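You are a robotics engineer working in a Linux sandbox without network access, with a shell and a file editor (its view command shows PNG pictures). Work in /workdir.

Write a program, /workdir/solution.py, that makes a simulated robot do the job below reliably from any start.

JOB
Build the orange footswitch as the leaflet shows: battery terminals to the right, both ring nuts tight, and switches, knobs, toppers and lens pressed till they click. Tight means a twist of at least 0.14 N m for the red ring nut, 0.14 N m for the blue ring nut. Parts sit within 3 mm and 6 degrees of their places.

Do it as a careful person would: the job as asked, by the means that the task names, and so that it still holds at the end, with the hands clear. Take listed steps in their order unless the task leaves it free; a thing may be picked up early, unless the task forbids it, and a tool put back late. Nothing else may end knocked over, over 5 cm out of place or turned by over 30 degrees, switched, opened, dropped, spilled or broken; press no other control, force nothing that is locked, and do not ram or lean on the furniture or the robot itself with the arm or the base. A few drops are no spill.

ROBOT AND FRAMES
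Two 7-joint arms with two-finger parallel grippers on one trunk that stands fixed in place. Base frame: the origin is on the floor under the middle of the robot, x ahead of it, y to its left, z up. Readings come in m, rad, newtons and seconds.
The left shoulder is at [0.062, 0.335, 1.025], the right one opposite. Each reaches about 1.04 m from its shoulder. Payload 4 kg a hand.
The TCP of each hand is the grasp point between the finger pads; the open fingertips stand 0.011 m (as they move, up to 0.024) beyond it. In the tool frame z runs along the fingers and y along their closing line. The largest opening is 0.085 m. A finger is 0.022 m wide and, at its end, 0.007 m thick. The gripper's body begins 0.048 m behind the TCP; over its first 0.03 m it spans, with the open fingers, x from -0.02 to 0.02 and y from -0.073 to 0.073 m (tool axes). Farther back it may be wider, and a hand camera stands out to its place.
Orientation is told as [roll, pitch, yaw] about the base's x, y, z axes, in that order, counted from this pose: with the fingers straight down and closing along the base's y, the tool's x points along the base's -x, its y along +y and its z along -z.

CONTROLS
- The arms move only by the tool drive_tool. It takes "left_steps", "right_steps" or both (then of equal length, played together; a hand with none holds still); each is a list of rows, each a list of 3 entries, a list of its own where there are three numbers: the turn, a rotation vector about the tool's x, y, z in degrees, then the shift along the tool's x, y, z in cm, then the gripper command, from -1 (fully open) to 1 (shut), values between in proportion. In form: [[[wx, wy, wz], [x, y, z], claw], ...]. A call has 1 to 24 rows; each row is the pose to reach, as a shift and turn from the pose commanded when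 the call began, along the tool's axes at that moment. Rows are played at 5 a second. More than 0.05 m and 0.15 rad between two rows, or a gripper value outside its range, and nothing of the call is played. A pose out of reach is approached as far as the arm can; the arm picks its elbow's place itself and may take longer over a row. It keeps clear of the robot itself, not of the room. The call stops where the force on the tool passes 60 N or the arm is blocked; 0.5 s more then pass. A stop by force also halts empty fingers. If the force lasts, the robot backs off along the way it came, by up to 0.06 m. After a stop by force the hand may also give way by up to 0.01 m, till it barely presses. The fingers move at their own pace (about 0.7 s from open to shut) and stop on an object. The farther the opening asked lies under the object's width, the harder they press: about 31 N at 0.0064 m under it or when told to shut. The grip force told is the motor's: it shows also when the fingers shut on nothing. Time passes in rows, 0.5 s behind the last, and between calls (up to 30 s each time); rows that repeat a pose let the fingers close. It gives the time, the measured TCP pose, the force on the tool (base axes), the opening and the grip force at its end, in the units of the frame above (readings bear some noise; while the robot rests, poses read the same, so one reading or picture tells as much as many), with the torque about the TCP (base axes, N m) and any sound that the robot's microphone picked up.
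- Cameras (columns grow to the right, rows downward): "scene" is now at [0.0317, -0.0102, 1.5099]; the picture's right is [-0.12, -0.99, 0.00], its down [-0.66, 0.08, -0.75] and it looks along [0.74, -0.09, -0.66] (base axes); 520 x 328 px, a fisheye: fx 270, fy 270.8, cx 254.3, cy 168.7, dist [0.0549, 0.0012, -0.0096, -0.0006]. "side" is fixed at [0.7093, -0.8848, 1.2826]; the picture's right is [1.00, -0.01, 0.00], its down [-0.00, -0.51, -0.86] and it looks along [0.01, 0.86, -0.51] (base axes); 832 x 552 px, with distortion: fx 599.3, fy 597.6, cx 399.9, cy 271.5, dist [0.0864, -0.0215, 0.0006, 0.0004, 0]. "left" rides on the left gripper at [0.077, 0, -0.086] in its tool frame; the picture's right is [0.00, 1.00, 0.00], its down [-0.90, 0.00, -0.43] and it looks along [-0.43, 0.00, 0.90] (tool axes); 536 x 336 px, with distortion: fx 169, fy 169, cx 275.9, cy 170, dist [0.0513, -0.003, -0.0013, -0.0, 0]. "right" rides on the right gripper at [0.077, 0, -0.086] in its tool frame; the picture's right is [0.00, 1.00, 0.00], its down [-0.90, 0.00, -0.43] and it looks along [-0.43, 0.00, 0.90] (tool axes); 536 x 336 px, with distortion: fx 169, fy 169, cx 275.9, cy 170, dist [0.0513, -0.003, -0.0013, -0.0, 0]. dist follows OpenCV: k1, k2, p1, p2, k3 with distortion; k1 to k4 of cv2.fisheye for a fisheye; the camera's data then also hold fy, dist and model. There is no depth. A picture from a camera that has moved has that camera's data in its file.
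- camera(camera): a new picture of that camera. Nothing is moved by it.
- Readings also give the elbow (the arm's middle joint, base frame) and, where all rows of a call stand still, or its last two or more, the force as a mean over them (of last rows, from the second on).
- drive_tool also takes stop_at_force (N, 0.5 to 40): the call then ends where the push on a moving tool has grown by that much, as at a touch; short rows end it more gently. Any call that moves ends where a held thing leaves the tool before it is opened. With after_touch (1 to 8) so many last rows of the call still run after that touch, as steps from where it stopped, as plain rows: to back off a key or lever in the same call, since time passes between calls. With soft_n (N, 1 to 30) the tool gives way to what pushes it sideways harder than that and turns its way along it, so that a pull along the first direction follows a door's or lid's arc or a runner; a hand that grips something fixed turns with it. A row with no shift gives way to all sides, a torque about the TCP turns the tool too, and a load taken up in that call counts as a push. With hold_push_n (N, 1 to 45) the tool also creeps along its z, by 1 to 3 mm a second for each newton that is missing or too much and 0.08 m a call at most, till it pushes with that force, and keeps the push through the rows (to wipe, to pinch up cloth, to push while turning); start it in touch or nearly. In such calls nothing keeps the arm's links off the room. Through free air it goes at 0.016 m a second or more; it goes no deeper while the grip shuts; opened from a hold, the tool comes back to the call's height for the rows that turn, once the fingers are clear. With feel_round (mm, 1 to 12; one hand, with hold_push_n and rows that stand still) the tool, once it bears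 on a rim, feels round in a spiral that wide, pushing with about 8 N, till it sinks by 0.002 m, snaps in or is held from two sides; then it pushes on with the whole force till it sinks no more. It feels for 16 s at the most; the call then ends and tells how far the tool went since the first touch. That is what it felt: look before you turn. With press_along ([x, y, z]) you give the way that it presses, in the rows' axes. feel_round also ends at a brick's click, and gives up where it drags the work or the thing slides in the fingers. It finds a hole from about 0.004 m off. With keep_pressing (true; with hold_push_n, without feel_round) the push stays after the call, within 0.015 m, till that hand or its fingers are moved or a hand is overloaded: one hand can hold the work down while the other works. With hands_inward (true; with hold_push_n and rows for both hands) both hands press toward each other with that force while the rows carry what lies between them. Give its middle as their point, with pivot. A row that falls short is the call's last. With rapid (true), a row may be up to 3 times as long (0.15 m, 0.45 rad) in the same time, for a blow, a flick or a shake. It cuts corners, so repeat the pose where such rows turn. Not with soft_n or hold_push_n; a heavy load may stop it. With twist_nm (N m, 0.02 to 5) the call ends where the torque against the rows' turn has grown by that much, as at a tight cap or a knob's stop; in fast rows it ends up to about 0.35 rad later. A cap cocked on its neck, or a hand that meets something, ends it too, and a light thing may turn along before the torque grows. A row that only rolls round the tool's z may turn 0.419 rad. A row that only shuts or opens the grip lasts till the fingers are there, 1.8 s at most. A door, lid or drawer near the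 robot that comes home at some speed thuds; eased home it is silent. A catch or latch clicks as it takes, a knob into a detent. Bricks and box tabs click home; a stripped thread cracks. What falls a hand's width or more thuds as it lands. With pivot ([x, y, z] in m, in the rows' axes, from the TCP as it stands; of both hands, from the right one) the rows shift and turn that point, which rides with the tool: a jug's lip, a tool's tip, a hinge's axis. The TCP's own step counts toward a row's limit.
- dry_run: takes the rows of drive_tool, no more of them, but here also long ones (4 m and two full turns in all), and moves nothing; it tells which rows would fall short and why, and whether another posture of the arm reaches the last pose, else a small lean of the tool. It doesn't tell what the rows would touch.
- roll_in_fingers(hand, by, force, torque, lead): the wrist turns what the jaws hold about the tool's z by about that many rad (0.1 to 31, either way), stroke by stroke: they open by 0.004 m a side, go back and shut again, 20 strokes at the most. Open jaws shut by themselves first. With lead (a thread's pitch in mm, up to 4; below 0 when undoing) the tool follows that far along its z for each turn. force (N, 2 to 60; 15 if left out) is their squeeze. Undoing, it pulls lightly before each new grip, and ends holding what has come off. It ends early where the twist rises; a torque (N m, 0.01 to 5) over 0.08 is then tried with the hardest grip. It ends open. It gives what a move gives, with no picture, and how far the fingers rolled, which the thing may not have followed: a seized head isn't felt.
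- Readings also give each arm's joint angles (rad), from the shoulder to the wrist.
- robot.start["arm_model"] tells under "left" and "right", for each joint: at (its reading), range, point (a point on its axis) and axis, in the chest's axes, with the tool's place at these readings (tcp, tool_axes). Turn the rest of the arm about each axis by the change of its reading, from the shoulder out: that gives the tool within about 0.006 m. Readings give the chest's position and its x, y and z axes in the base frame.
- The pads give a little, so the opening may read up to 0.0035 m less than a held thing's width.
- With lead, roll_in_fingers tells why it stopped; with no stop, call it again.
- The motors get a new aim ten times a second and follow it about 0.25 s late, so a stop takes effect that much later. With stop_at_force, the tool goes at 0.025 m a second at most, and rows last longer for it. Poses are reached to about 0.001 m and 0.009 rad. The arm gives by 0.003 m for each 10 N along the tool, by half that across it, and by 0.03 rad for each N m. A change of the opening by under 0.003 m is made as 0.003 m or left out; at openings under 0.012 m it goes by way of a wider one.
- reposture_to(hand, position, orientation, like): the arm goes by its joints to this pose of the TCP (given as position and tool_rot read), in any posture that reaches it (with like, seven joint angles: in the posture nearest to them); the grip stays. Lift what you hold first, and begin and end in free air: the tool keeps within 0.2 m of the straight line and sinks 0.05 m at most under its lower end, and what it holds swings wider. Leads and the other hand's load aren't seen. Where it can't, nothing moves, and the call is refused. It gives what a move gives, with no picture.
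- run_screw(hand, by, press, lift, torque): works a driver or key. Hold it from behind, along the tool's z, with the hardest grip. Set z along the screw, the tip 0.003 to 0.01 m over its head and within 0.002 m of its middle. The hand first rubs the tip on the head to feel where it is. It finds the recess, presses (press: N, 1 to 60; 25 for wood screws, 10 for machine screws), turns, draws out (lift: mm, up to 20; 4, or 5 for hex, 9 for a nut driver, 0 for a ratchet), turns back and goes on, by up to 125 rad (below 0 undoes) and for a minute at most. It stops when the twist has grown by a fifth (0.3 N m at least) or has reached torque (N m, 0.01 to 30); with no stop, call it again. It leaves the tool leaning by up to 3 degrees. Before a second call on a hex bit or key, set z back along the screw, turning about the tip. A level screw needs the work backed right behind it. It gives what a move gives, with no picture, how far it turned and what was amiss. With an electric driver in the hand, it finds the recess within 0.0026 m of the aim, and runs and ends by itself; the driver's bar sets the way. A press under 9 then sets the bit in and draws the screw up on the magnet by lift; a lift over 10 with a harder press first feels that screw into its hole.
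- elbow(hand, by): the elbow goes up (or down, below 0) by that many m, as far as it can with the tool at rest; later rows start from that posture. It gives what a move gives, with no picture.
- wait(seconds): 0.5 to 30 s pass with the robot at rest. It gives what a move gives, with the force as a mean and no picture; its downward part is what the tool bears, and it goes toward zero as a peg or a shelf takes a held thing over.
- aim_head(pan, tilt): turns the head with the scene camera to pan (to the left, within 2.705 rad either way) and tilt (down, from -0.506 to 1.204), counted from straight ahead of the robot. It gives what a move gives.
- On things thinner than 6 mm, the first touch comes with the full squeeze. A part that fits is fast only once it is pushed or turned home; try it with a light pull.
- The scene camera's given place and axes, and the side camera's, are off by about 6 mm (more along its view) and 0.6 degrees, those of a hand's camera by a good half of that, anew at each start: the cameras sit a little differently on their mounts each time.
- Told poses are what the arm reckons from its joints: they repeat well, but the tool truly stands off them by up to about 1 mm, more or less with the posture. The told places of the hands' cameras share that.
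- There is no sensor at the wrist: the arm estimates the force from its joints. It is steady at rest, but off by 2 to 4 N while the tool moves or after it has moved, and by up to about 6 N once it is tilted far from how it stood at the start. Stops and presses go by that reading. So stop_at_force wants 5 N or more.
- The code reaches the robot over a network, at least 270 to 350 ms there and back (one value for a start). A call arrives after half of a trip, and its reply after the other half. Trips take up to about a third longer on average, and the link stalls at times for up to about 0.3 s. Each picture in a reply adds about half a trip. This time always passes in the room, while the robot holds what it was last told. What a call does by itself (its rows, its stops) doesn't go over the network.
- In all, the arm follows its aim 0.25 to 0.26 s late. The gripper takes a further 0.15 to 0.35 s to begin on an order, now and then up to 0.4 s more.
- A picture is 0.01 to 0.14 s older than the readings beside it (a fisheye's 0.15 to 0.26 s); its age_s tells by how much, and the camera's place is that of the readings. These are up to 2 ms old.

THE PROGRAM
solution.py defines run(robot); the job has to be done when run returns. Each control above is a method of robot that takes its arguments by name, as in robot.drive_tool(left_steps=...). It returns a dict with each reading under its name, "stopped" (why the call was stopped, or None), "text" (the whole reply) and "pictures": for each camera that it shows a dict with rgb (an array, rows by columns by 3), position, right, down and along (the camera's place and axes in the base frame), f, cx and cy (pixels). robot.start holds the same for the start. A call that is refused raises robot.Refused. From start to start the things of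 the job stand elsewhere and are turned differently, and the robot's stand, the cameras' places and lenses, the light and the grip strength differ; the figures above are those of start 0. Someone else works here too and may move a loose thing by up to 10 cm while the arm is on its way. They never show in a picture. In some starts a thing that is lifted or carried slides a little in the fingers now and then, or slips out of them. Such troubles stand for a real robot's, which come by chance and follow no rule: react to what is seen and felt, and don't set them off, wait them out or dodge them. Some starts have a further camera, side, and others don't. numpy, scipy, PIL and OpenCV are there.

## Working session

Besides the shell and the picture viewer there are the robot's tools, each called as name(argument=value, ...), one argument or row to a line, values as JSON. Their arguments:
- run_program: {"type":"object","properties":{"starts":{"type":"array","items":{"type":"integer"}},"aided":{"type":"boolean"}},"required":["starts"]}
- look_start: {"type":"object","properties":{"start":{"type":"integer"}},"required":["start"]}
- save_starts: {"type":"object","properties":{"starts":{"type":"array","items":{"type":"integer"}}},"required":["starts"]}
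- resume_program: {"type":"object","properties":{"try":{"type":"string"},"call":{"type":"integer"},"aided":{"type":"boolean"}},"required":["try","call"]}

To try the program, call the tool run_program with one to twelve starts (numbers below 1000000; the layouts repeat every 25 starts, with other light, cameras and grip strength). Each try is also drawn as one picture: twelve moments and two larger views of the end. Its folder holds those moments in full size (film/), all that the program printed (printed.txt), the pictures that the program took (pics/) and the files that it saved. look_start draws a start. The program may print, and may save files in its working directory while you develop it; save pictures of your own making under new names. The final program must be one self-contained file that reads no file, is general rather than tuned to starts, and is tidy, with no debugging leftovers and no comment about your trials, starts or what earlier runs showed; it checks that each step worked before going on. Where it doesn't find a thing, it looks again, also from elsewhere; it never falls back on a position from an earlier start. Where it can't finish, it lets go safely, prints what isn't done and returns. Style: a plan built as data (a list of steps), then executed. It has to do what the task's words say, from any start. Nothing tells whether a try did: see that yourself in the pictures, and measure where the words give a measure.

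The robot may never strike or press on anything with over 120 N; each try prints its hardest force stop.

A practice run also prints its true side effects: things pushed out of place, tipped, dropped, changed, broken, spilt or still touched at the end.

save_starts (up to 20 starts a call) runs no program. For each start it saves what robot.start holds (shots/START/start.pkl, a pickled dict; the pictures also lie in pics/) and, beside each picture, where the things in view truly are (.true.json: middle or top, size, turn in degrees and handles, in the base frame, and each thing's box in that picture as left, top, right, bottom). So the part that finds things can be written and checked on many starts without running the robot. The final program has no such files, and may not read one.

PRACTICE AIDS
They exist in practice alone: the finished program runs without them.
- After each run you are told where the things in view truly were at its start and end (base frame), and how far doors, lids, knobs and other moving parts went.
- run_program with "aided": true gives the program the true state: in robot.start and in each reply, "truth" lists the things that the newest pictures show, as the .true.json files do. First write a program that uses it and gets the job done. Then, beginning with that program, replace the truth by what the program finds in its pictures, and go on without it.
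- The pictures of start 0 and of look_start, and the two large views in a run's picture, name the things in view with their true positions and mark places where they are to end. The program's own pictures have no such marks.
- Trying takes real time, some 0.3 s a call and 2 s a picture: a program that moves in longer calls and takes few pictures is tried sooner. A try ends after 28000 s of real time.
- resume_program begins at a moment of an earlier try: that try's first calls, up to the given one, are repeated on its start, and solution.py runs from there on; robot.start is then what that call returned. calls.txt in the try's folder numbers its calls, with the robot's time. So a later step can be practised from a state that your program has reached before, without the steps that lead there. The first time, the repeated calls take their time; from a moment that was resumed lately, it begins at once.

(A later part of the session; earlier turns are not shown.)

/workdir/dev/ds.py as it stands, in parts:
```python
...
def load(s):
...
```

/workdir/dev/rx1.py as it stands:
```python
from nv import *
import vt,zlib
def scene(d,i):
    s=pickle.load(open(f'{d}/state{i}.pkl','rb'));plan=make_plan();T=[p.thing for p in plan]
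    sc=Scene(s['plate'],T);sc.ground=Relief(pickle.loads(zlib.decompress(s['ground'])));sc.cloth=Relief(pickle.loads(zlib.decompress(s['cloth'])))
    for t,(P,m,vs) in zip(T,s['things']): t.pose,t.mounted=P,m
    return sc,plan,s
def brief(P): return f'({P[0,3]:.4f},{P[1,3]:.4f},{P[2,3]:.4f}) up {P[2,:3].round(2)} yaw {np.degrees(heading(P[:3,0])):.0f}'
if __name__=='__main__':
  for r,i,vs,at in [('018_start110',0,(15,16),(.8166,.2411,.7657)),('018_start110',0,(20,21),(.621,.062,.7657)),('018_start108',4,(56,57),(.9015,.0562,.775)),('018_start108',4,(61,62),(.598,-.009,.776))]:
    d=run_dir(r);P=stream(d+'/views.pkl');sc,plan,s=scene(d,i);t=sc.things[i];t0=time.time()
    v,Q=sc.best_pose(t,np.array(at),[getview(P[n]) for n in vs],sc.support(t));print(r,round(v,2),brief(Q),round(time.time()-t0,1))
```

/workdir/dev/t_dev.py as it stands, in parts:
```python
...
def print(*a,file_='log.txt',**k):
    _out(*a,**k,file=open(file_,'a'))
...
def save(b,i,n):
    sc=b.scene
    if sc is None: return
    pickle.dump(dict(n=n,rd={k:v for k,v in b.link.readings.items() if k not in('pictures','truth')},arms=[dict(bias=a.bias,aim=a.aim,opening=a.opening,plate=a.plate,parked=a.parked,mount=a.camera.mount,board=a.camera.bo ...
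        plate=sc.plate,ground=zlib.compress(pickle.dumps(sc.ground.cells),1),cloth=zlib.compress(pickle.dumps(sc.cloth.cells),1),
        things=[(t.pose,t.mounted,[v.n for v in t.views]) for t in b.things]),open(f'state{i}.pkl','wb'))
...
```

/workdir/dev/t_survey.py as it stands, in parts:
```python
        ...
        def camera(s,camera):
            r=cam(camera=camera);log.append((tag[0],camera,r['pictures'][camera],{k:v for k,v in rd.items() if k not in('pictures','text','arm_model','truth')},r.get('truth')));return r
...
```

```bash
cd /workdir; ls shots | tr '\n' ' '; cat dev/mk.sh; cat dev/t_dev.py; cat dev/build.py; ls dev
```

```text
0 1 10 1001 1003 1005 1007 1009 1012 1014 1016 1018 1020 1021 1022 1023 11 11002 11003 12 13 14 15 16 17 18 19 2 20 2012 2014 2020 2022 21 22 23 24 3 3022 4 4022 5 5022 6 6000 6001 6002 6003 6004 6005 6006 6007 6008 6009 6010 6011 6012 6013 6014 6015 6016 6017 6018 6019 6020 6021 6022 6023 6024 6025 6026 6027 6028 6029 6030 6031 6032 6033 6034 6035 6036 6037 6038 6039 6040 6041 6042 6043 6044 6045 6046 6047 6048 6049 6050 6051 6052 6053 6054 6055 6056 6057 6058 6059 7 8 9 #!/bin/bash
# mk.sh UPTO [folder step]
cd /workdir/dev; python3 build.py 89 t_dev.py
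if [ -n "$2" ]; then echo "RESUME=('$2',$3)" >> ../solution.py; python3 -c "import pickle;print('call',pickle.load(open('/workdir/runs/$2/state$3.pkl','rb'))['n'])"; else echo "RESUME=None" >> ../solution.py; fi
echo "UPTO=$1" >> ../solution.py; python3 -m pyflakes ../solution.py 2>/dev/null | head; python3 -c "import ast;ast.parse(open('/workdir/solution.py').read())"


import pickle,time,traceback,os,zlib
DEBUG=True
np.set_printoptions(suppress=True,linewidth=200,precision=4)
_out=print
def print(*a,file_='log.txt',**k):
    _out(*a,**k,file=open(file_,'a'))
def brief(P,tool=False):
    if tool:
        e=Rotation.from_matrix(P[:3,:3]@FINGERS_DOWN).as_euler('ZYX',degrees=True).round().astype(int)
        return f'({P[0,3]:.3f},{P[1,3]:.3f},{P[2,3]:.3f}) {e[0]%360}/{e[1]}/{e[2]}'
    return f'({P[0,3]:.4f},{P[1,3]:.4f},{P[2,3]:.4f}) up {P[2,:3].round(2)} yaw {np.degrees(heading(P[:3,0])):.0f}'
PICS=[]
TRUTH=[None]
def NOTE(tag,view,thing,P,free):
    if TRUTH[0] and tag=='held':
        W=view.tool@P;k=thing.kind;c=apply(W,np.array([k.corners.min(0),k.corners.max(0)]).mean(0))
        t=min(TRUTH[0],key=lambda t:np.linalg.norm(t['centre']-c))
        print('   truth',t['name'],((c-t['centre'])/MM).round(1),'tilt',t['tilt'],round(np.degrees(angle(W[:3,2],EZ)),1),'yaw',t['yaw'],round(np.degrees(heading(W[:3,0])),1))
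    pickle.dump((tag,view.n,getattr(thing,'name',None) or ('lid' if thing is LID else 'plate'),P,np.packbits(free)),open('notes.pkl','ab'))
def TRUE(thing,P):
    if TRUTH[0] and P is not None:
        k=thing.kind;c=apply(P,np.array([k.corners.min(0),k.corners.max(0)]).mean(0))
        t=min([t for t in TRUTH[0] if t['name'].split()[-1]==thing.name.split()[-1]] or TRUTH[0],key=lambda t:np.linalg.norm(t['centre']-c))
        print('   TRUE',t['name'],((c-t['centre'])/MM).round(1),'tilt',t['tilt'],round(np.degrees(angle(P[:3,2],EZ)),1),'yaw',t['yaw'],round(np.degrees(heading(P[:3,0])),1),t.get('foot_top_z'))
_look=Arm.look
def look(self):
    v=_look(self);v.n=len(PICS)
    PICS.append(1);pickle.dump((self.link.robot.last,self.hand,v.width,self.camera.mount,self.camera.board),open('views.pkl','ab'))
    print('  view',v.n,self.hand,brief(v.tool,True),file_='replies.txt');return v
Arm.look=look
def stream(p):
    f=open(p,'rb');o=[]
    while True:
        try:o.append(pickle.load(f))
        except EOFError:return o
class Proxy:
    def __init__(s,r,n=0): s.r,s.n,s.start,s.Refused=r,n,r.start,r.Refused
    def __getattr__(s,name):
        def f(**k):
            rep=getattr(s.r,name)(**k);s.n+=1
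            if name=='camera': s.last=rep['pictures'][k['camera']];TRUTH[0]=rep.get('truth')
            o={a:(len(b) if 'steps' in a else np.round(b,3).tolist() if not isinstance(b,str) else b) for a,b in k.items()}
            h='left' if 'left_steps' in k or k.get('hand')=='left' else 'right'
            if name!='camera':
                ex=[l for l in rep['text'].split('\n') if not l.startswith(('clock','left_','right_','chest','head pan','left joints','right joints'))]
                _out(s.n,name.replace('drive_tool',''),*[f'{a}={b}' for a,b in o.items()],'|t',rep.get('clock'),*[(np.round(rep[h+'_'+q],4).tolist()) for q in('position','tool_rot','contact_force','wrist_torque','width','gripper_force','elbow','joint angles')],*ex,file=open('replies.txt','a'))
            if rep.get('stopped') and ('as much as was asked' not in rep['stopped'] or '(hand on' in rep['stopped']) or 'heard' in rep['text'] or name=='drive_tool' and 'out of reach' in rep['text']: print('  call',s.n,(rep['stopped'] or ''.join(re.findall('out of reach.*',rep['text']))[45:]).replace('the force on the tool changed by as much as was asked','TOUCH')[:110],re.findall('heard:.*',rep['text']))
            if 'leant' in rep['text']: print('Setback LEANT',s.n,re.findall('.*leant.*',rep['text']))
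            if 0: print('  call',s.n,rep['stopped'][:150].replace('the force on the tool changed by as much as was asked; the commanded pose now lies on the row\'s line, as far along as the tool got','TOUCH').replace('the force on the tool changed by as much as was asked','TOUCH')[:90])
            return rep
        return f
def save(b,i,n):
    sc=b.scene
    if sc is None: return
    pickle.dump(dict(n=n,rd={k:v for k,v in b.link.readings.items() if k not in('pictures','truth')},arms=[dict(bias=a.bias,aim=a.aim,opening=a.opening,plate=a.plate,parked=a.parked,mount=a.camera.mount,board=a.camera.board) for a in b.arms],
        plate=sc.plate,ground=zlib.compress(pickle.dumps(sc.ground.cells),1),cloth=zlib.compress(pickle.dumps(sc.cloth.cells),1),
        things=[(t.pose,t.mounted,[v.n for v in t.views]) for t in b.things]),open(f'state{i}.pkl','wb'))
def restore(b,folder,i,copy=True):
    d=pickle.load(open(f'{folder}/state{i}.pkl','rb'));pics=stream(f'{folder}/views.pkl')
    for a,s in zip(b.arms,d['arms']):
        a.bias,a.aim,a.opening,a.plate,a.parked,a.camera.mount,a.camera.board=[s[k] for k in('bias','aim','opening','plate','parked','mount','board')]
    b.scene=Scene(d['plate'],b.things);b.scene.ground=Relief(pickle.loads(zlib.decompress(d['ground'])));b.scene.cloth=Relief(pickle.loads(zlib.decompress(d['cloth'])))
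    V={}
    for t,(P,m,vs) in zip(b.things,d['things']):
        for n in vs:
            if n not in V:
                p=pics[n];V[n]=View(p[0],b.arms[HANDS.index(p[1])].camera,p[2]);V[n].n=len(PICS);PICS.append(1)
                if copy: pickle.dump(p,open('views.pkl','ab'))
        t.pose,t.mounted,t.views=P,m,[V[n] for n in vs]
    return d
def extra(b,plan): pass
START=int(re.findall(r'start(\d+)',os.getcwd())[-1]) if 'start' in os.getcwd() else -1
def hook(b,plan,i): pass
DROPS={305:{0:.3,3:.25,5:.3,6:.5,14:.3},330:{1:.3,4:.1,7:.4,9:.4,12:.5}}.get(START,{})
STEP=[0]
_insert=Builder.insert
def insert(self,step,move):
    if STEP[0] in DROPS:
        f=DROPS.pop(STEP[0]);arm=move.arm;P=shifted(arm.aim,f*(move.place-arm.aim)[:3,3]*[1,1,0]+0.025*EZ)
        self.fly(arm,P);load,arm.load=arm.load,None;arm.grip(min(arm.width+.02,.085));arm.play([arm.aim]*3);arm.go(shifted(arm.aim,.03*EZ));arm.grip(0);arm.load=load
        print('Setback injected at',brief(P,True))
    return _insert(self,step,move)
Builder.insert=insert
def run(robot):
    plan=make_plan();things=[s.thing for s in plan];R=Proxy(robot);first=0;t0=time.time()
    try:
        if RESUME:
            folder,first='/workdir/runs/'+RESUME[0],RESUME[1]
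            d=pickle.load(open(f'{folder}/state{first}.pkl','rb'));R.start={**d['rd'],**robot.start};R.n=d['n']
            b=Builder(R,things);restore(b,folder,first)
        else:
            b=Builder(R,things)
            try: b.get_ready()
            except Setback as e: print('Setback',e)
        for i in range(first,UPTO):
            STEP[0]=i;save(b,i,R.n);print('=====',i,things[i].name,'call',R.n,'clock',b.link.readings.get('clock'),'real',round(time.time()-t0),'cpu',round(time.process_time()))
            if not b.carry_out(plan[i]): _out('FAILED at',i,things[i].name);break
            if hook(b,plan,i): break
        else:
            save(b,UPTO,R.n);extra(b,plan);_out('done')
        b.withdraw();print('===== end call',R.n,'clock',b.link.readings.get('clock'),'real',round(time.time()-t0),'cpu',round(time.process_time()),'MB',__import__('resource').getrusage(0).ru_maxrss//1000)
        _out(*[l[:90] for l in open('log.txt') if l.startswith('Setback')][:6],sep='')
    except Exception:
        print(traceback.format_exc());_out(traceback.format_exc()[-400:])
import sys,glob
files=sorted(glob.glob('/workdir/dev/src/*.py'))
upto=sys.argv[1] if len(sys.argv)>1 else '99'
s=''.join(open(f).read() for f in files if f.split('/')[-1][:2]<=upto)
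if len(sys.argv)<=2: s=''.join(l for l in s.splitlines(True) if not l.rstrip().endswith('#DBG'))
for e in sys.argv[2:]: s+='\n'+open(e).read()
open('/workdir/solution.py','w').write(s)
ML.pkl
MR.pkl
a.png
alldata.pkl
alldata.py
b.png
bat1.py
bat2.py
bat3.py
bat4.py
build.py
c.png
cal1.py
cal2.py
cal3.py
cal4.py
cal9022.pkl
cl.py
dbg1.py
det1.py
det2.py
det3.py
ds.py
e1.py
e2.py
e3.py
e4.py
e5.py
e_a.py
e_b.py
e_c.py
e_d.py
e_e.py
e_f.py
ed.py
el.py
ft1.py
ft2.py
g1.py
g2.py
geo.py
h1.py
h2.py
j6.py
j7.py
k1.py
k10.py
k11.py
k2.py
k3.py
k4.pkl
k4.py
k5.py
k6.py
k7.py
k8.py
k9.py
kin.py
lens1.py
lens2.py
lens3.py
lensdata.pkl
lensdata.py
lf.py
lib0.py
lib1.py
lint.py
look1.py
look2.py
look3.py
look4.py
look5.py
look6.py
m0.png
m1.png
m1.py
m2.png
mk.sh
mont.py
nv.py
old
p1.txt
p2.txt
p_new.txt
p_old.txt
pl1.py
pl2.py
pv.py
q.py
reg.py
reg_after.txt
reg_before.txt
rx1.py
rx2.py
side1.py
sl1.py
src
sum.sh
t8021.py
t8021b.py
t_dev.py
t_survey.py
tr1.py
truth.py
truth.txt
tune1.py
tune2.py
tune3.py
tune4.py
vt.py
w1.py
w2.py
w3.py
w4.py
x1.py
x_r.pkl
```

```bash
cd /workdir; cat dev/kin.py; python3 - <<'E'
import pickle,glob,numpy as np
np.set_printoptions(suppress=True,linewidth=200,precision=2)
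rows=[]
for f in glob.glob('shots/*/start.pkl'):
    s=pickle.load(open(f,'rb'));n=int(f.split('/')[1])
    rows.append((n,np.array(s['left_joint angles']),np.array(s['right_joint angles']),np.array(s['left_elbow']),np.array(s['right_elbow'])))
s=pickle.load(open('shots/11002/start.pkl','rb'))
for h in('left','right'):
    print(h,[j['range'] for j in s['arm_model'][h]['joints']] if 'joints' in s['arm_model'][h] else s['arm_model'][h])
    print(s[h+'_position'],s[h+'_tool_rot'],s[h+'_joint angles'],s[h+'_elbow'])
L=np.array([r[1] for r in rows]);R=np.array([r[2] for r in rows])
print(len(rows))
for A in(L,R): print(np.percentile(A,[0,5,25,50,75,95,100],axis=0))
for r in sorted(rows,key=lambda r:r[2][0])[:6]+sorted(rows,key=lambda r:r[2][0])[-6:]: print(r[0],r[2],r[4])
print()
for r in sorted(rows,key=lambda r:r[1][0])[:6]+sorted(rows,key=lambda r:r[1][0])[-6:]: print(r[0],r[1],r[3])
E
```

```text
import numpy as np
from scipy.spatial.transform import Rotation as Rot
R0=np.diag([-1.,1.,-1.])
class Kin:
    def __init__(s,m,chest):
        s.at=np.array(m['at']);s.pt=np.array(m['point'])+chest;s.ax=np.array(m['axis']);s.ax/=np.linalg.norm(s.ax,axis=1,keepdims=True)
        s.tcp=np.array(m['tcp'])+chest;s.R=np.array(m['tool_axes']).T;s.rng=np.array(m['range'])
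    def fk(s,q):
        R=np.eye(3);t=np.zeros(3);P=[];A=[]
        for i in range(7):
            p=R@s.pt[i]+t;a=R@s.ax[i];P.append(p);A.append(a)
            Q=Rot.from_rotvec(a*(q[i]-s.at[i])).as_matrix();R=Q@R;t=Q@(t-p)+p
        return R@s.tcp+t,R@s.R,np.array(P),np.array(A)
    def track(s,q,p,R,n=30):
        q=np.array(q,float);p0,Rr,_,_=s.fk(q);w=Rot.from_matrix(R@Rr.T).as_rotvec()
        for k in range(n+3):
            f=min(1,(k+1)/n);pt=p0+(p-p0)*f;Rt=Rot.from_rotvec(w*f).as_matrix()@Rr
            c,Rc,P,A=s.fk(q);J=np.r_[np.cross(A,c-P).T,A.T]
            e=np.r_[pt-c,Rot.from_matrix(Rt@Rc.T).as_rotvec()]
            q=q+J.T@np.linalg.solve(J@J.T+1e-4*np.eye(6),e)
        return q
left {'at': [0.11362, 0.31992, -0.51156, 1.40342, 0.15708, 1.45944, 2.522], 'range': [[-3.05433, 3.05433], [-2.19911, 2.19911], [-3.05433, 3.05433], [0.03491, 2.53073], [-3.05433, 3.05433], [-2.04204, 2.04204], [-3.05433, 3.05433]], 'point': [[0.06, 0.33, -0.1284], [0.0606, 0.3353, 0.0], [0.1271, 0.3342, 0.1997], [0.1892, 0.3215, 0.4004], [0.3541, 0.1958, 0.378], [0.4396, 0.1344, 0.3661], [0.4395, 0.1346, 0.1986]], 'axis': [[0.0, 0.0, -1.0], [0.1134, 0.9936, 0.0], [0.3125, -0.0357, 0.9492], [0.5606, 0.8136, -0.154], [0.8082, -0.5781, -0.1123], [0.5819, 0.8132, 0.0014], [-0.0002, 0.0019, -1.0]], 'slides': [False, False, False, False, False, False, False], 'tcp': [0.4395, 0.1348, 0.0566], 'tool_axes': [[-1.0, 0.0016, 0.0002], [0.0016, 1.0, 0.0019], [-0.0002, 0.0019, -1.0]]}
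[0.4395, 0.1345, 1.0813] [0.002, 0.0, -0.002] [0.113, 0.319, -0.511, 1.403, 0.157, 1.459, 2.522] [0.189, 0.3211, 1.4249]
right {'at': [2.12424, -0.66864, 1.43693, 1.69349, 0.66253, 1.55544, 2.40471], 'range': [[-3.05433, 3.05433], [-2.19911, 2.19911], [-3.05433, 3.05433], [0.03491, 2.53073], [-3.05433, 3.05433], [-2.04204, 2.04204], [-3.05433, 3.05433]], 'point': [[0.06, -0.33, -0.1284], [0.0646, -0.3272, 0.0], [0.1386, -0.4348, 0.1651], [0.2038, -0.542, 0.3341], [0.3551, -0.3985, 0.3351], [0.4337, -0.3274, 0.3336], [0.4338, -0.3272, 0.1661]], 'axis': [[0.0, 0.0, 1.0], [-0.8507, -0.5256, 0.0], [-0.3259, 0.5274, -0.7846], [-0.5223, 0.5914, 0.6144], [-0.7422, -0.67, 0.014], [-0.6701, 0.7423, -0.0008], [-0.0015, -0.0003, 1.0]], 'slides': [False, False, False, False, False, False, False], 'tcp': [0.434, -0.3272, 0.0241], 'tool_axes': [[-1.0, 0.0025, -0.0015], [0.0025, 1.0, 0.0004], [0.0015, 0.0003, -1.0]]}
[0.4337, -0.3273, 1.049] [0.0, -0.002, -0.003] [2.124, -0.668, 1.436, 1.693, 0.663, 1.555, 2.405] [0.2039, -0.5419, 1.3589]
107
[[-0.51  0.08 -1.09  0.94 -0.15  1.31 -2.44]
 [-0.25  0.28 -0.87  1.23  0.11  1.33  2.35]
 [-0.06  0.34 -0.67  1.29  0.14  1.37  2.46]
 [ 0.08  0.41 -0.55  1.36  0.22  1.41  2.48]
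 [ 0.23  0.56 -0.43  1.43  0.3   1.48  2.52]
 [ 0.37  0.61 -0.33  1.51  0.38  1.54  2.61]
 [ 0.67  0.67  1.2   1.72  0.59  1.62  2.85]]
[[-1.18 -0.67 -1.6   1.35 -0.64  1.24 -2.72]
 [-0.93  0.09 -1.5   1.39 -0.46  1.31 -2.65]
 [-0.76  0.49 -1.37  1.44  0.05  1.4  -2.24]
 [-0.64  0.56 -1.16  1.48  0.5   1.46  2.44]
 [-0.44  0.59 -0.1   1.58  0.57  1.53  2.5 ]
 [ 0.68  0.68  1.14  1.63  0.66  1.59  2.62]
 [ 2.12  0.72  1.44  1.7   0.7   1.61  2.67]]
14 [-1.18  0.45 -0.36  1.43  0.16  1.29 -2.34] [ 0.12 -0.5   1.4 ]
6029 [-1.04  0.09 -0.1   1.61  0.01  1.45 -2.2 ] [ 0.07 -0.36  1.44]
1016 [-1.01  0.42 -0.15  1.43  0.07  1.29 -2.29] [ 0.15 -0.48  1.41]
1012 [-0.95  0.43 -0.12  1.46  0.05  1.25 -2.31] [ 0.16 -0.48  1.41]
6018 [-0.95  0.43 -0.1   1.47  0.04  1.24 -2.29] [ 0.16 -0.48  1.41]
6056 [-0.93  0.42 -0.09  1.43  0.04  1.29 -2.3 ] [ 0.16 -0.47  1.41]
6030 [ 0.69  0.64  1.39  1.58 -0.64  1.45 -2.4 ] [ 0.26 -0.17  1.36]
2020 [ 0.7   0.5   1.16  1.56 -0.46  1.39 -2.64] [ 0.22 -0.2   1.39]
6025 [ 0.7   0.35  1.12  1.67 -0.32  1.33 -2.67] [ 0.18 -0.24  1.42]
5 [ 0.72  0.45  1.16  1.64 -0.42  1.34 -2.64] [ 0.21 -0.21  1.4 ]
6052 [ 0.78  0.51  1.23  1.6  -0.48  1.38 -2.64] [ 0.21 -0.19  1.39]
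11002 [ 2.12 -0.67  1.44  1.69  0.66  1.55  2.4 ] [ 0.2  -0.54  1.36]

6008 [-0.51  0.08  0.19  1.45 -0.01  1.62 -2.44] [0.09 0.35 1.44]
6017 [-0.42  0.4   0.33  1.35 -0.13  1.41 -2.39] [0.21 0.4  1.41]
2020 [-0.28  0.65 -1.09  1.39  0.57  1.44  2.34] [0.3  0.41 1.36]
6011 [-0.28  0.67 -1.09  1.43  0.59  1.4   2.33] [0.3  0.41 1.36]
21 [-0.27  0.33 -0.93  1.49  0.26  1.46  2.48] [0.18 0.37 1.43]
6 [-0.26  0.42 -1.05  1.48  0.37  1.45  2.34] [0.22 0.38 1.41]
2014 [ 0.37  0.43 -0.33  1.38  0.14  1.36  2.45] [0.22 0.27 1.41]
4 [ 0.37  0.41 -0.34  1.27  0.14  1.48  2.45] [0.22 0.28 1.41]
10 [ 0.37  0.42 -0.34  1.29  0.14  1.46  2.44] [0.22 0.27 1.41]
6001 [ 0.38  0.46 -0.35  1.38  0.15  1.33  2.41] [0.23 0.27 1.4 ]
6027 [ 0.41  0.41 -0.28  1.25  0.11  1.49  2.46] [0.22 0.27 1.41]
5 [ 0.67  0.28 -0.09  1.48  0.03  1.38  2.38] [0.15 0.26 1.43]
```

View /workdir/runs/037_start11003/film.png

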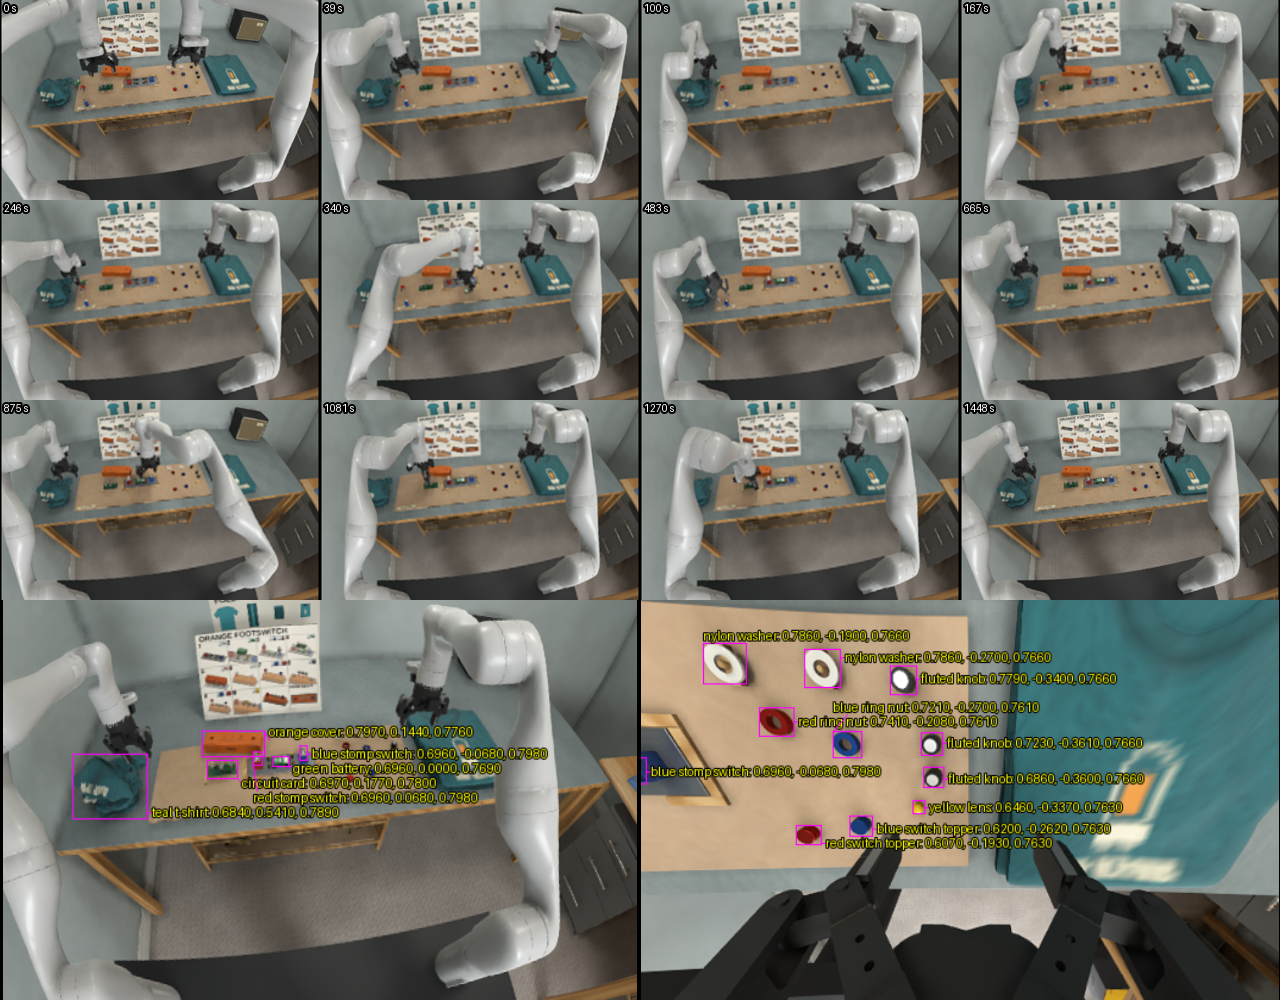

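```bash
cd /workdir/dev; cat pv.py; cat cl.py; python3 - <<'E'
import json,glob,numpy as np,re
calls={int(l.split()[0]):l.split()[1] for l in open('/workdir/runs/037_start11003/calls.txt')}
fs=sorted(glob.glob('/workdir/runs/037_start11003/pics/*.json'))
print(len(fs), json.load(open(fs[10])))
E
```

```text
# pv.py RUNFOLDER from to [crop] : contact sheet of a clean run's pictures
import glob,json,re,cv2,sys,numpy as np
from PIL import Image
d='/workdir/runs/'+sys.argv[1];a,b=int(sys.argv[2]),int(sys.argv[3])
fs=sorted(glob.glob(d+'/pics/*.png'),key=lambda f:int(re.findall(r'\d+',f)[-1]))
ims=[]
for f in fs:
    n=int(re.findall(r'\d+',f)[-1])
    if a<=n<=b and ('left' in f or 'right' in f):
        im=np.array(Image.open(f).convert('RGB'))
        im=cv2.resize(im[80:290,171:381],(315,315),interpolation=cv2.INTER_CUBIC) if len(sys.argv)>4 else im.copy()
        ims.append(cv2.putText(im,f.split('/')[-1][:-4],(3,14),0,.5,(255,255,0),1))
w=5 if len(sys.argv)>4 else 3
ims+=[ims[0]*0]*(-len(ims)%w)
Image.fromarray(np.vstack([np.hstack(ims[i:i+w]) for i in range(0,len(ims),w)])).save('/workdir/dev/a.png')
# loader for clean runs
from rx1 import *
import json,os
class Run:
    def __init__(s,name):
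        s.d='/workdir/runs/'+name;s.cam={'left':Camera(),'right':Camera()};s.cache={}
    def pic(s,n):
        f=[f for f in glob.glob(f'{s.d}/pics/{n:03d}_*.png') if 'left' in f or 'right' in f][0]
        j=json.load(open(f[:-4]+'.json'));j['rgb']=np.array(Image.open(f).convert('RGB'))
        return j,('left' if 'left' in f else 'right')
    def view(s,n,w=WIDEST):
        if n not in s.cache:
            j,h=s.pic(n);s.cache[n]=View(j,s.cam[h],w);s.cache[n].n=n
        return s.cache[n]
    def ready(s,seek,right,left):
        plate=find_plate(s.view(seek));ps=[];views=[]
        for h,ns in (('right',right),('left',left)):
            seen=[s.view(n,w) for n,w in zip(ns,[.05,.025]+[WIDEST]*9)]
            s.cam[h].mount,P,share=calibrate(seen,plate);ps.append(P);views+=seen
        both=sum(ps);s.plan=make_plan();s.things=[p.thing for p in s.plan]
        s.scene=Scene(pose(both[:3,3]/2,turn(heading(both[:3,0])*EZ)),s.things);s.scene.find_cloth(views);s.views=views
        return s.scene
    def mount(s,k):
        for p in s.plan[:k]: p.thing.pose,p.thing.mounted=p.seat(s.scene.plate),True
181 {'position': [0.7604, -0.3019, 0.9623], 'right': [1.0, -0.0004, 0.0011], 'down': [-0.0009, -0.9022, 0.4313], 'along': [0.0007, -0.4313, -0.9022], 'f': 169.0, 'cx': 275.9, 'cy': 170.0, 'fy': 169.0, 'dist': [0.0513, -0.003, -0.0013, -0.0, 0], 'model': 'radial', 'age_s': 0.034}
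```

```bash
cd /workdir/dev; python3 - <<'E'
import json,glob,numpy as np,re
from scipy.spatial.transform import Rotation as Rot
d='/workdir/runs/037_start11003'
L=[l.split() for l in open(d+'/calls.txt')]
fs=sorted([f for f in glob.glob(d+'/pics/*.json') if not f.split('/')[-1].startswith('000')],key=lambda f:int(re.findall(r'\d+',f.split('/')[-1])[0]))
cams=[l for l in L if l[3]=='camera']
print(len(fs),len(cams),fs[:3])
prev=0
for f,c in zip(fs,cams):
    j=json.load(open(f));n=int(c[0])
    if float(c[1])>540 and float(c[1])<1000: print(f.split('/')[-1][:-5],c[0],c[1],'gap',n-prev-1,np.round(j['position'],3),np.round(j['along'],2))
    prev=n
E
```

```text
177 177 ['/workdir/runs/037_start11003/pics/008_right.json', '/workdir/runs/037_start11003/pics/011_right.json', '/workdir/runs/037_start11003/pics/013_right.json']
296_right 256 544.7 gap 4 [0.596 0.157 0.928] [ 0.   -0.43 -0.9 ]
302_right 262 557.5 gap 5 [ 0.772 -0.066  0.942] [-0.43 -0.01 -0.9 ]
312_left 271 578.0 gap 8 [0.716 0.147 0.88 ] [-0.22  0.37 -0.9 ]
316_left 275 586.0 gap 3 [0.717 0.272 0.879] [-0.22 -0.37 -0.9 ]
320_left 279 593.4 gap 3 [0.714 0.07  0.883] [-0.11 -0.42 -0.9 ]
323_left 281 598.3 gap 1 [0.681 0.287 0.914] [ 0.   -0.43 -0.9 ]
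331_left 289 613.2 gap 7 [0.715 0.119 0.911] [-0.11 -0.42 -0.9 ]
334_left 292 620.9 gap 2 [0.758 0.121 0.962] [ 0.    0.43 -0.9 ]
336_left 294 624.0 gap 1 [0.621 0.209 0.963] [ 0.    0.43 -0.9 ]
338_left 296 627.0 gap 1 [0.761 0.3   0.962] [ 0.    0.43 -0.9 ]
341_left 298 629.9 gap 1 [0.641 0.39  0.963] [ 0.    0.43 -0.9 ]
344_right 301 638.5 gap 2 [ 0.755 -0.014  0.91 ] [-0.37 -0.22 -0.9 ]
346_right 303 642.7 gap 1 [ 0.758 -0.12   0.962] [ 0.   -0.43 -0.9 ]
348_right 305 645.8 gap 1 [ 0.62  -0.211  0.962] [ 0.   -0.43 -0.9 ]
350_right 307 648.8 gap 1 [ 0.76  -0.3    0.962] [ 0.   -0.43 -0.9 ]
352_right 309 651.6 gap 1 [ 0.64  -0.391  0.962] [ 0.   -0.43 -0.9 ]
356_left 312 669.4 gap 2 [0.72 0.12 0.88] [-0.22  0.37 -0.9 ]
360_left 316 677.6 gap 3 [0.719 0.246 0.879] [-0.21 -0.38 -0.9 ]
364_left 320 685.7 gap 3 [0.629 0.228 0.879] [ 0.41 -0.42 -0.81]
366_left 322 691.0 gap 1 [0.676 0.07  0.883] [ 0.11 -0.42 -0.9 ]
368_left 324 696.1 gap 1 [0.678 0.26  0.915] [ 0.03 -0.43 -0.9 ]
375_left 330 708.0 gap 5 [0.696 0.077 0.94 ] [-0.   -0.43 -0.9 ]
384_left 339 729.9 gap 8 [0.695 0.122 0.911] [ 0.   -0.43 -0.9 ]
387_left 342 738.0 gap 2 [0.758 0.12  0.962] [-0.    0.43 -0.9 ]
392_left 346 743.6 gap 3 [0.621 0.209 0.962] [-0.    0.43 -0.9 ]
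396_left 350 749.1 gap 3 [0.761 0.3   0.962] [-0.    0.43 -0.9 ]
398_left 352 751.9 gap 1 [0.641 0.39  0.962] [-0.    0.43 -0.9 ]
401_right 355 759.9 gap 2 [ 0.756 -0.014  0.911] [-0.37 -0.21 -0.9 ]
403_right 357 764.1 gap 1 [ 0.758 -0.121  0.962] [ 0.   -0.43 -0.9 ]
405_right 359 767.1 gap 1 [ 0.62  -0.21   0.961] [-0.   -0.43 -0.9 ]
407_right 361 770.1 gap 1 [ 0.761 -0.3    0.962] [ 0.   -0.43 -0.9 ]
409_right 363 772.9 gap 1 [ 0.64  -0.39   0.962] [ 0.   -0.43 -0.9 ]
413_left 366 789.6 gap 2 [0.721 0.119 0.881] [-0.22  0.37 -0.9 ]
417_left 370 797.6 gap 3 [0.72  0.245 0.88 ] [-0.21 -0.37 -0.9 ]
423_left 376 807.2 gap 5 [0.629 0.228 0.88 ] [ 0.41 -0.41 -0.81]
425_left 378 812.3 gap 1 [0.694 0.072 0.883] [-0.   -0.43 -0.9 ]
427_left 380 817.0 gap 1 [0.678 0.259 0.915] [ 0.03 -0.43 -0.9 ]
434_left 386 829.2 gap 5 [0.696 0.076 0.94 ] [-0.   -0.43 -0.9 ]
443_left 395 850.9 gap 8 [0.714 0.119 0.911] [-0.11 -0.42 -0.9 ]
446_left 398 858.5 gap 2 [0.758 0.12  0.962] [-0.    0.43 -0.9 ]
448_left 400 861.6 gap 1 [0.62  0.21  0.962] [ 0.    0.43 -0.9 ]
450_left 402 864.6 gap 1 [0.76  0.3   0.962] [ 0.    0.43 -0.9 ]
452_left 404 867.4 gap 1 [0.641 0.389 0.962] [ 0.    0.43 -0.9 ]
456_right 407 875.4 gap 2 [ 0.756 -0.014  0.911] [-0.37 -0.21 -0.9 ]
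458_right 409 879.6 gap 1 [ 0.758 -0.122  0.962] [ 0.   -0.42 -0.91]
460_right 411 882.8 gap 1 [ 0.62  -0.21   0.962] [ 0.   -0.43 -0.9 ]
462_right 413 885.8 gap 1 [ 0.76  -0.3    0.962] [ 0.   -0.43 -0.9 ]
464_right 415 888.6 gap 1 [ 0.64  -0.39   0.961] [ 0.   -0.43 -0.9 ]
467_left 418 905.7 gap 2 [0.723 0.118 0.88 ] [-0.21  0.37 -0.9 ]
469_left 420 911.3 gap 1 [0.723 0.244 0.88 ] [-0.22 -0.38 -0.9 ]
473_left 424 919.6 gap 3 [0.632 0.227 0.88 ] [ 0.41 -0.42 -0.81]
476_left 426 924.8 gap 1 [0.677 0.069 0.882] [ 0.11 -0.42 -0.9 ]
478_left 428 929.8 gap 1 [0.679 0.258 0.915] [ 0.04 -0.43 -0.9 ]
484_left 434 942.0 gap 5 [0.696 0.076 0.94 ] [ 0.   -0.43 -0.9 ]
494_left 444 965.7 gap 9 [0.696 0.122 0.91 ] [ 0.   -0.43 -0.9 ]
498_left 447 973.8 gap 2 [0.757 0.121 0.962] [ 0.    0.43 -0.9 ]
502_left 451 979.3 gap 3 [0.621 0.21  0.962] [-0.    0.43 -0.9 ]
506_left 455 984.8 gap 3 [0.761 0.3   0.962] [-0.    0.43 -0.9 ]
508_left 457 987.7 gap 1 [0.641 0.389 0.962] [-0.    0.43 -0.9 ]
511_right 460 995.8 gap 2 [0.745 0.001 0.912] [-0.31 -0.3  -0.9 ]
513_right 462 999.6 gap 1 [ 0.758 -0.121  0.962] [ 0.   -0.43 -0.9 ]
```

```bash
cd /workdir/dev; python3 - <<'E'
import glob,cv2,numpy as np
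from PIL import Image
d='/workdir/runs/037_start11003/pics/'
ims=[]
for n in (320,323,356,366,368,375,384,427,434):
    f=glob.glob(d+f'{n}_*.png')[0];im=np.array(Image.open(f).convert('RGB'))
    im=cv2.resize(im[70:300,120:430],None,fx=1.6,fy=1.6,interpolation=cv2.INTER_CUBIC)
    ims.append(cv2.putText(im,str(n),(3,14),0,.5,(255,255,0),1))
Image.fromarray(np.vstack([np.hstack(ims[i:i+3]) for i in range(0,9,3)])).save('a.png')
E
sed -n '279,292p;322,340p' /workdir/runs/037_start11003/calls.txt | tr '\n' ';'
```

```text
279 593.4 s camera;280 598.0 s drive_tool;281 598.3 s camera;282 599.9 s drive_tool;283 602.6 s drive_tool;284 604.5 s drive_tool;285 606.0 s drive_tool;286 608.2 s drive_tool;287 609.2 s drive_tool;288 612.8 s drive_tool;289 613.2 s camera;290 618.6 s drive_tool;291 620.5 s drive_tool;292 620.9 s camera;322 691.0 s camera;323 695.6 s drive_tool;324 696.1 s camera;325 697.7 s drive_tool;326 700.4 s drive_tool;327 702.3 s drive_tool;328 703.7 s drive_tool;329 707.7 s drive_tool;330 708.0 s camera;331 710.2 s drive_tool;332 711.3 s drive_tool;333 715.1 s drive_tool;334 719.9 s drive_tool;335 721.6 s drive_tool;336 723.4 s drive_tool;337 726.0 s drive_tool;338 729.5 s drive_tool;339 729.9 s camera;340 735.4 s drive_tool;
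```

View /workdir/dev/a.png

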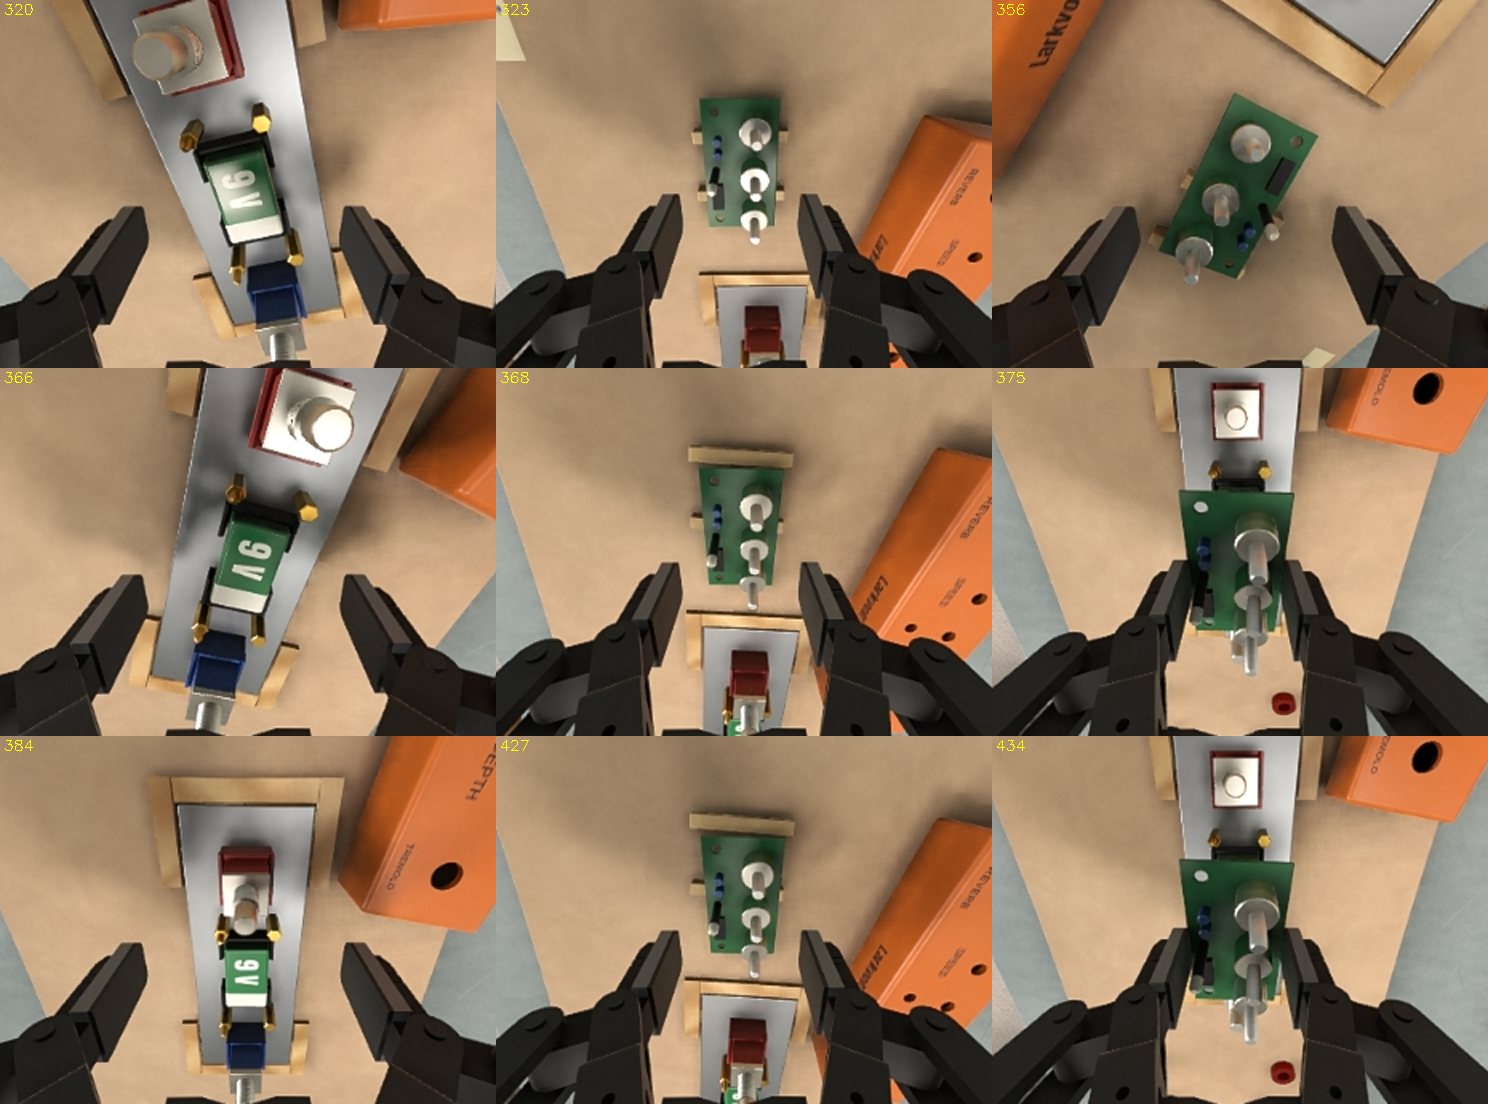

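```bash
cd /workdir; cat > solution.py <<'E'
def run(robot):
    print(robot.start["text"], robot.start["stopped"])
    r = robot.wait(seconds=0.5)
    print(r["left_width"], r["left_position"], r["left_contact_force"])
    robot.camera(camera="left")
    robot.camera(camera="side")
E
```

```text
(no output)
```

resume_program(
  try="037_start11003",
  call=331,
  aided=true,
)

```text
start 11003: the program ran to its end; ended at 713 s after 3 calls; force stops 0; side effects: fs card is still touched; picture: runs/039_start11003/film.png
truly, at the start (base frame, m): green battery middle [0.759, 0.411, 0.762], turned -64.0 degrees; nylon washer middle [0.786, -0.19, 0.766], turned -90.0 degrees; nylon washer middle [0.786, -0.27, 0.766], turned -90.0 degrees; circuit card middle [0.681, 0.21, 0.781], turned -90.0 degrees; orange cover middle [0.797, 0.144, 0.776], turned -101.0 degrees; red stomp switch middle [0.691, 0.363, 0.767], turned 166.0 degrees; red ring nut middle [0.741, -0.208, 0.761], turned -143.0 degrees; red switch topper middle [0.607, -0.193, 0.763], turned -86.0 degrees; blue stomp switch middle [0.588, 0.327, 0.767], turned 32.0 degrees; blue ring nut middle [0.721, -0.27, 0.761], turned -90.0 degrees; blue switch topper middle [0.62, -0.262, 0.763], turned 128.0 degrees; fluted knob middle [0.779, -0.34, 0.766], turned 148.0 degrees; fluted knob middle [0.723, -0.361, 0.766], turned 30.0 degrees; fluted knob middle [0.686, -0.36, 0.766], turned -90.0 degrees; yellow lens middle [0.646, -0.337, 0.763], turned 25.0 degrees; footswitch plate middle [0.696, 0.0, 0.772], turned -90.0 degrees
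truly, at the end (base frame, m): green battery middle [0.697, 0.0, 0.769], turned -90.0 degrees; nylon washer middle [0.786, -0.19, 0.766], turned -90.0 degrees; nylon washer middle [0.786, -0.27, 0.766], turned -90.0 degrees; circuit card middle [0.697, 0.001, 0.803], turned -90.0 degrees; orange cover middle [0.797, 0.144, 0.776], turned -101.0 degrees; red stomp switch middle [0.697, 0.068, 0.798], turned -90.0 degrees; red ring nut middle [0.741, -0.208, 0.761], turned -143.0 degrees; red switch topper middle [0.607, -0.193, 0.763], turned -86.0 degrees; blue stomp switch middle [0.696, -0.068, 0.798], turned 0.0 degrees; blue ring nut middle [0.721, -0.27, 0.761], turned -90.0 degrees; blue switch topper middle [0.62, -0.262, 0.763], turned 128.0 degrees; fluted knob middle [0.779, -0.34, 0.766], turned 148.0 degrees; fluted knob middle [0.723, -0.361, 0.766], turned 30.0 degrees; fluted knob middle [0.686, -0.36, 0.766], turned -90.0 degrees; yellow lens middle [0.646, -0.337, 0.763], turned 25.0 degrees; footswitch plate middle [0.696, 0.0, 0.772], turned -90.0 degrees
clock: 710.2
left_position: [0.6961, -0.0002, 0.814]
left_tool_rot: [-0.006, -0.023, -1.573]
left_contact_force: [-1.3, -0.6, -0.8]
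left_wrist_torque: [-0.05, -0.22, -0.01]
left_width: 0.0335
left_gripper_force: 30.7
left_joint angles: [0.471, 1.269, 0.021, 0.386, -0.042, 1.482, -2.03]
left_elbow: [0.4202, 0.1531, 1.1501]
right_position: [0.6805, -0.3999, 0.8917]
right_tool_rot: [-0.003, 0.004, -3.138]
right_contact_force: [2.0, -0.4, -0.7]
right_wrist_torque: [-0.04, 0.38, -0.05]
right_width: 0.0853
right_gripper_force: 0.0
right_joint angles: [-0.065, 0.874, 0.122, 0.998, -0.101, 1.271, 0.175]
right_elbow: [0.382, -0.3559, 1.294]
left joints allow a turn about the tool's z of: [5.236, -1.047]
chest position: [0.0001, -0.0001, 1.0248]
chest axes: [[1.0, 0.0, 0.0], [0.0, 1.0, 0.0], [0.0, 0.0, 1.0]]
head pan, tilt: [-0.147, 0.963] None
0.0335 [0.6961, -0.0001, 0.8141] [-1.0, -0.4, -0.4]
```

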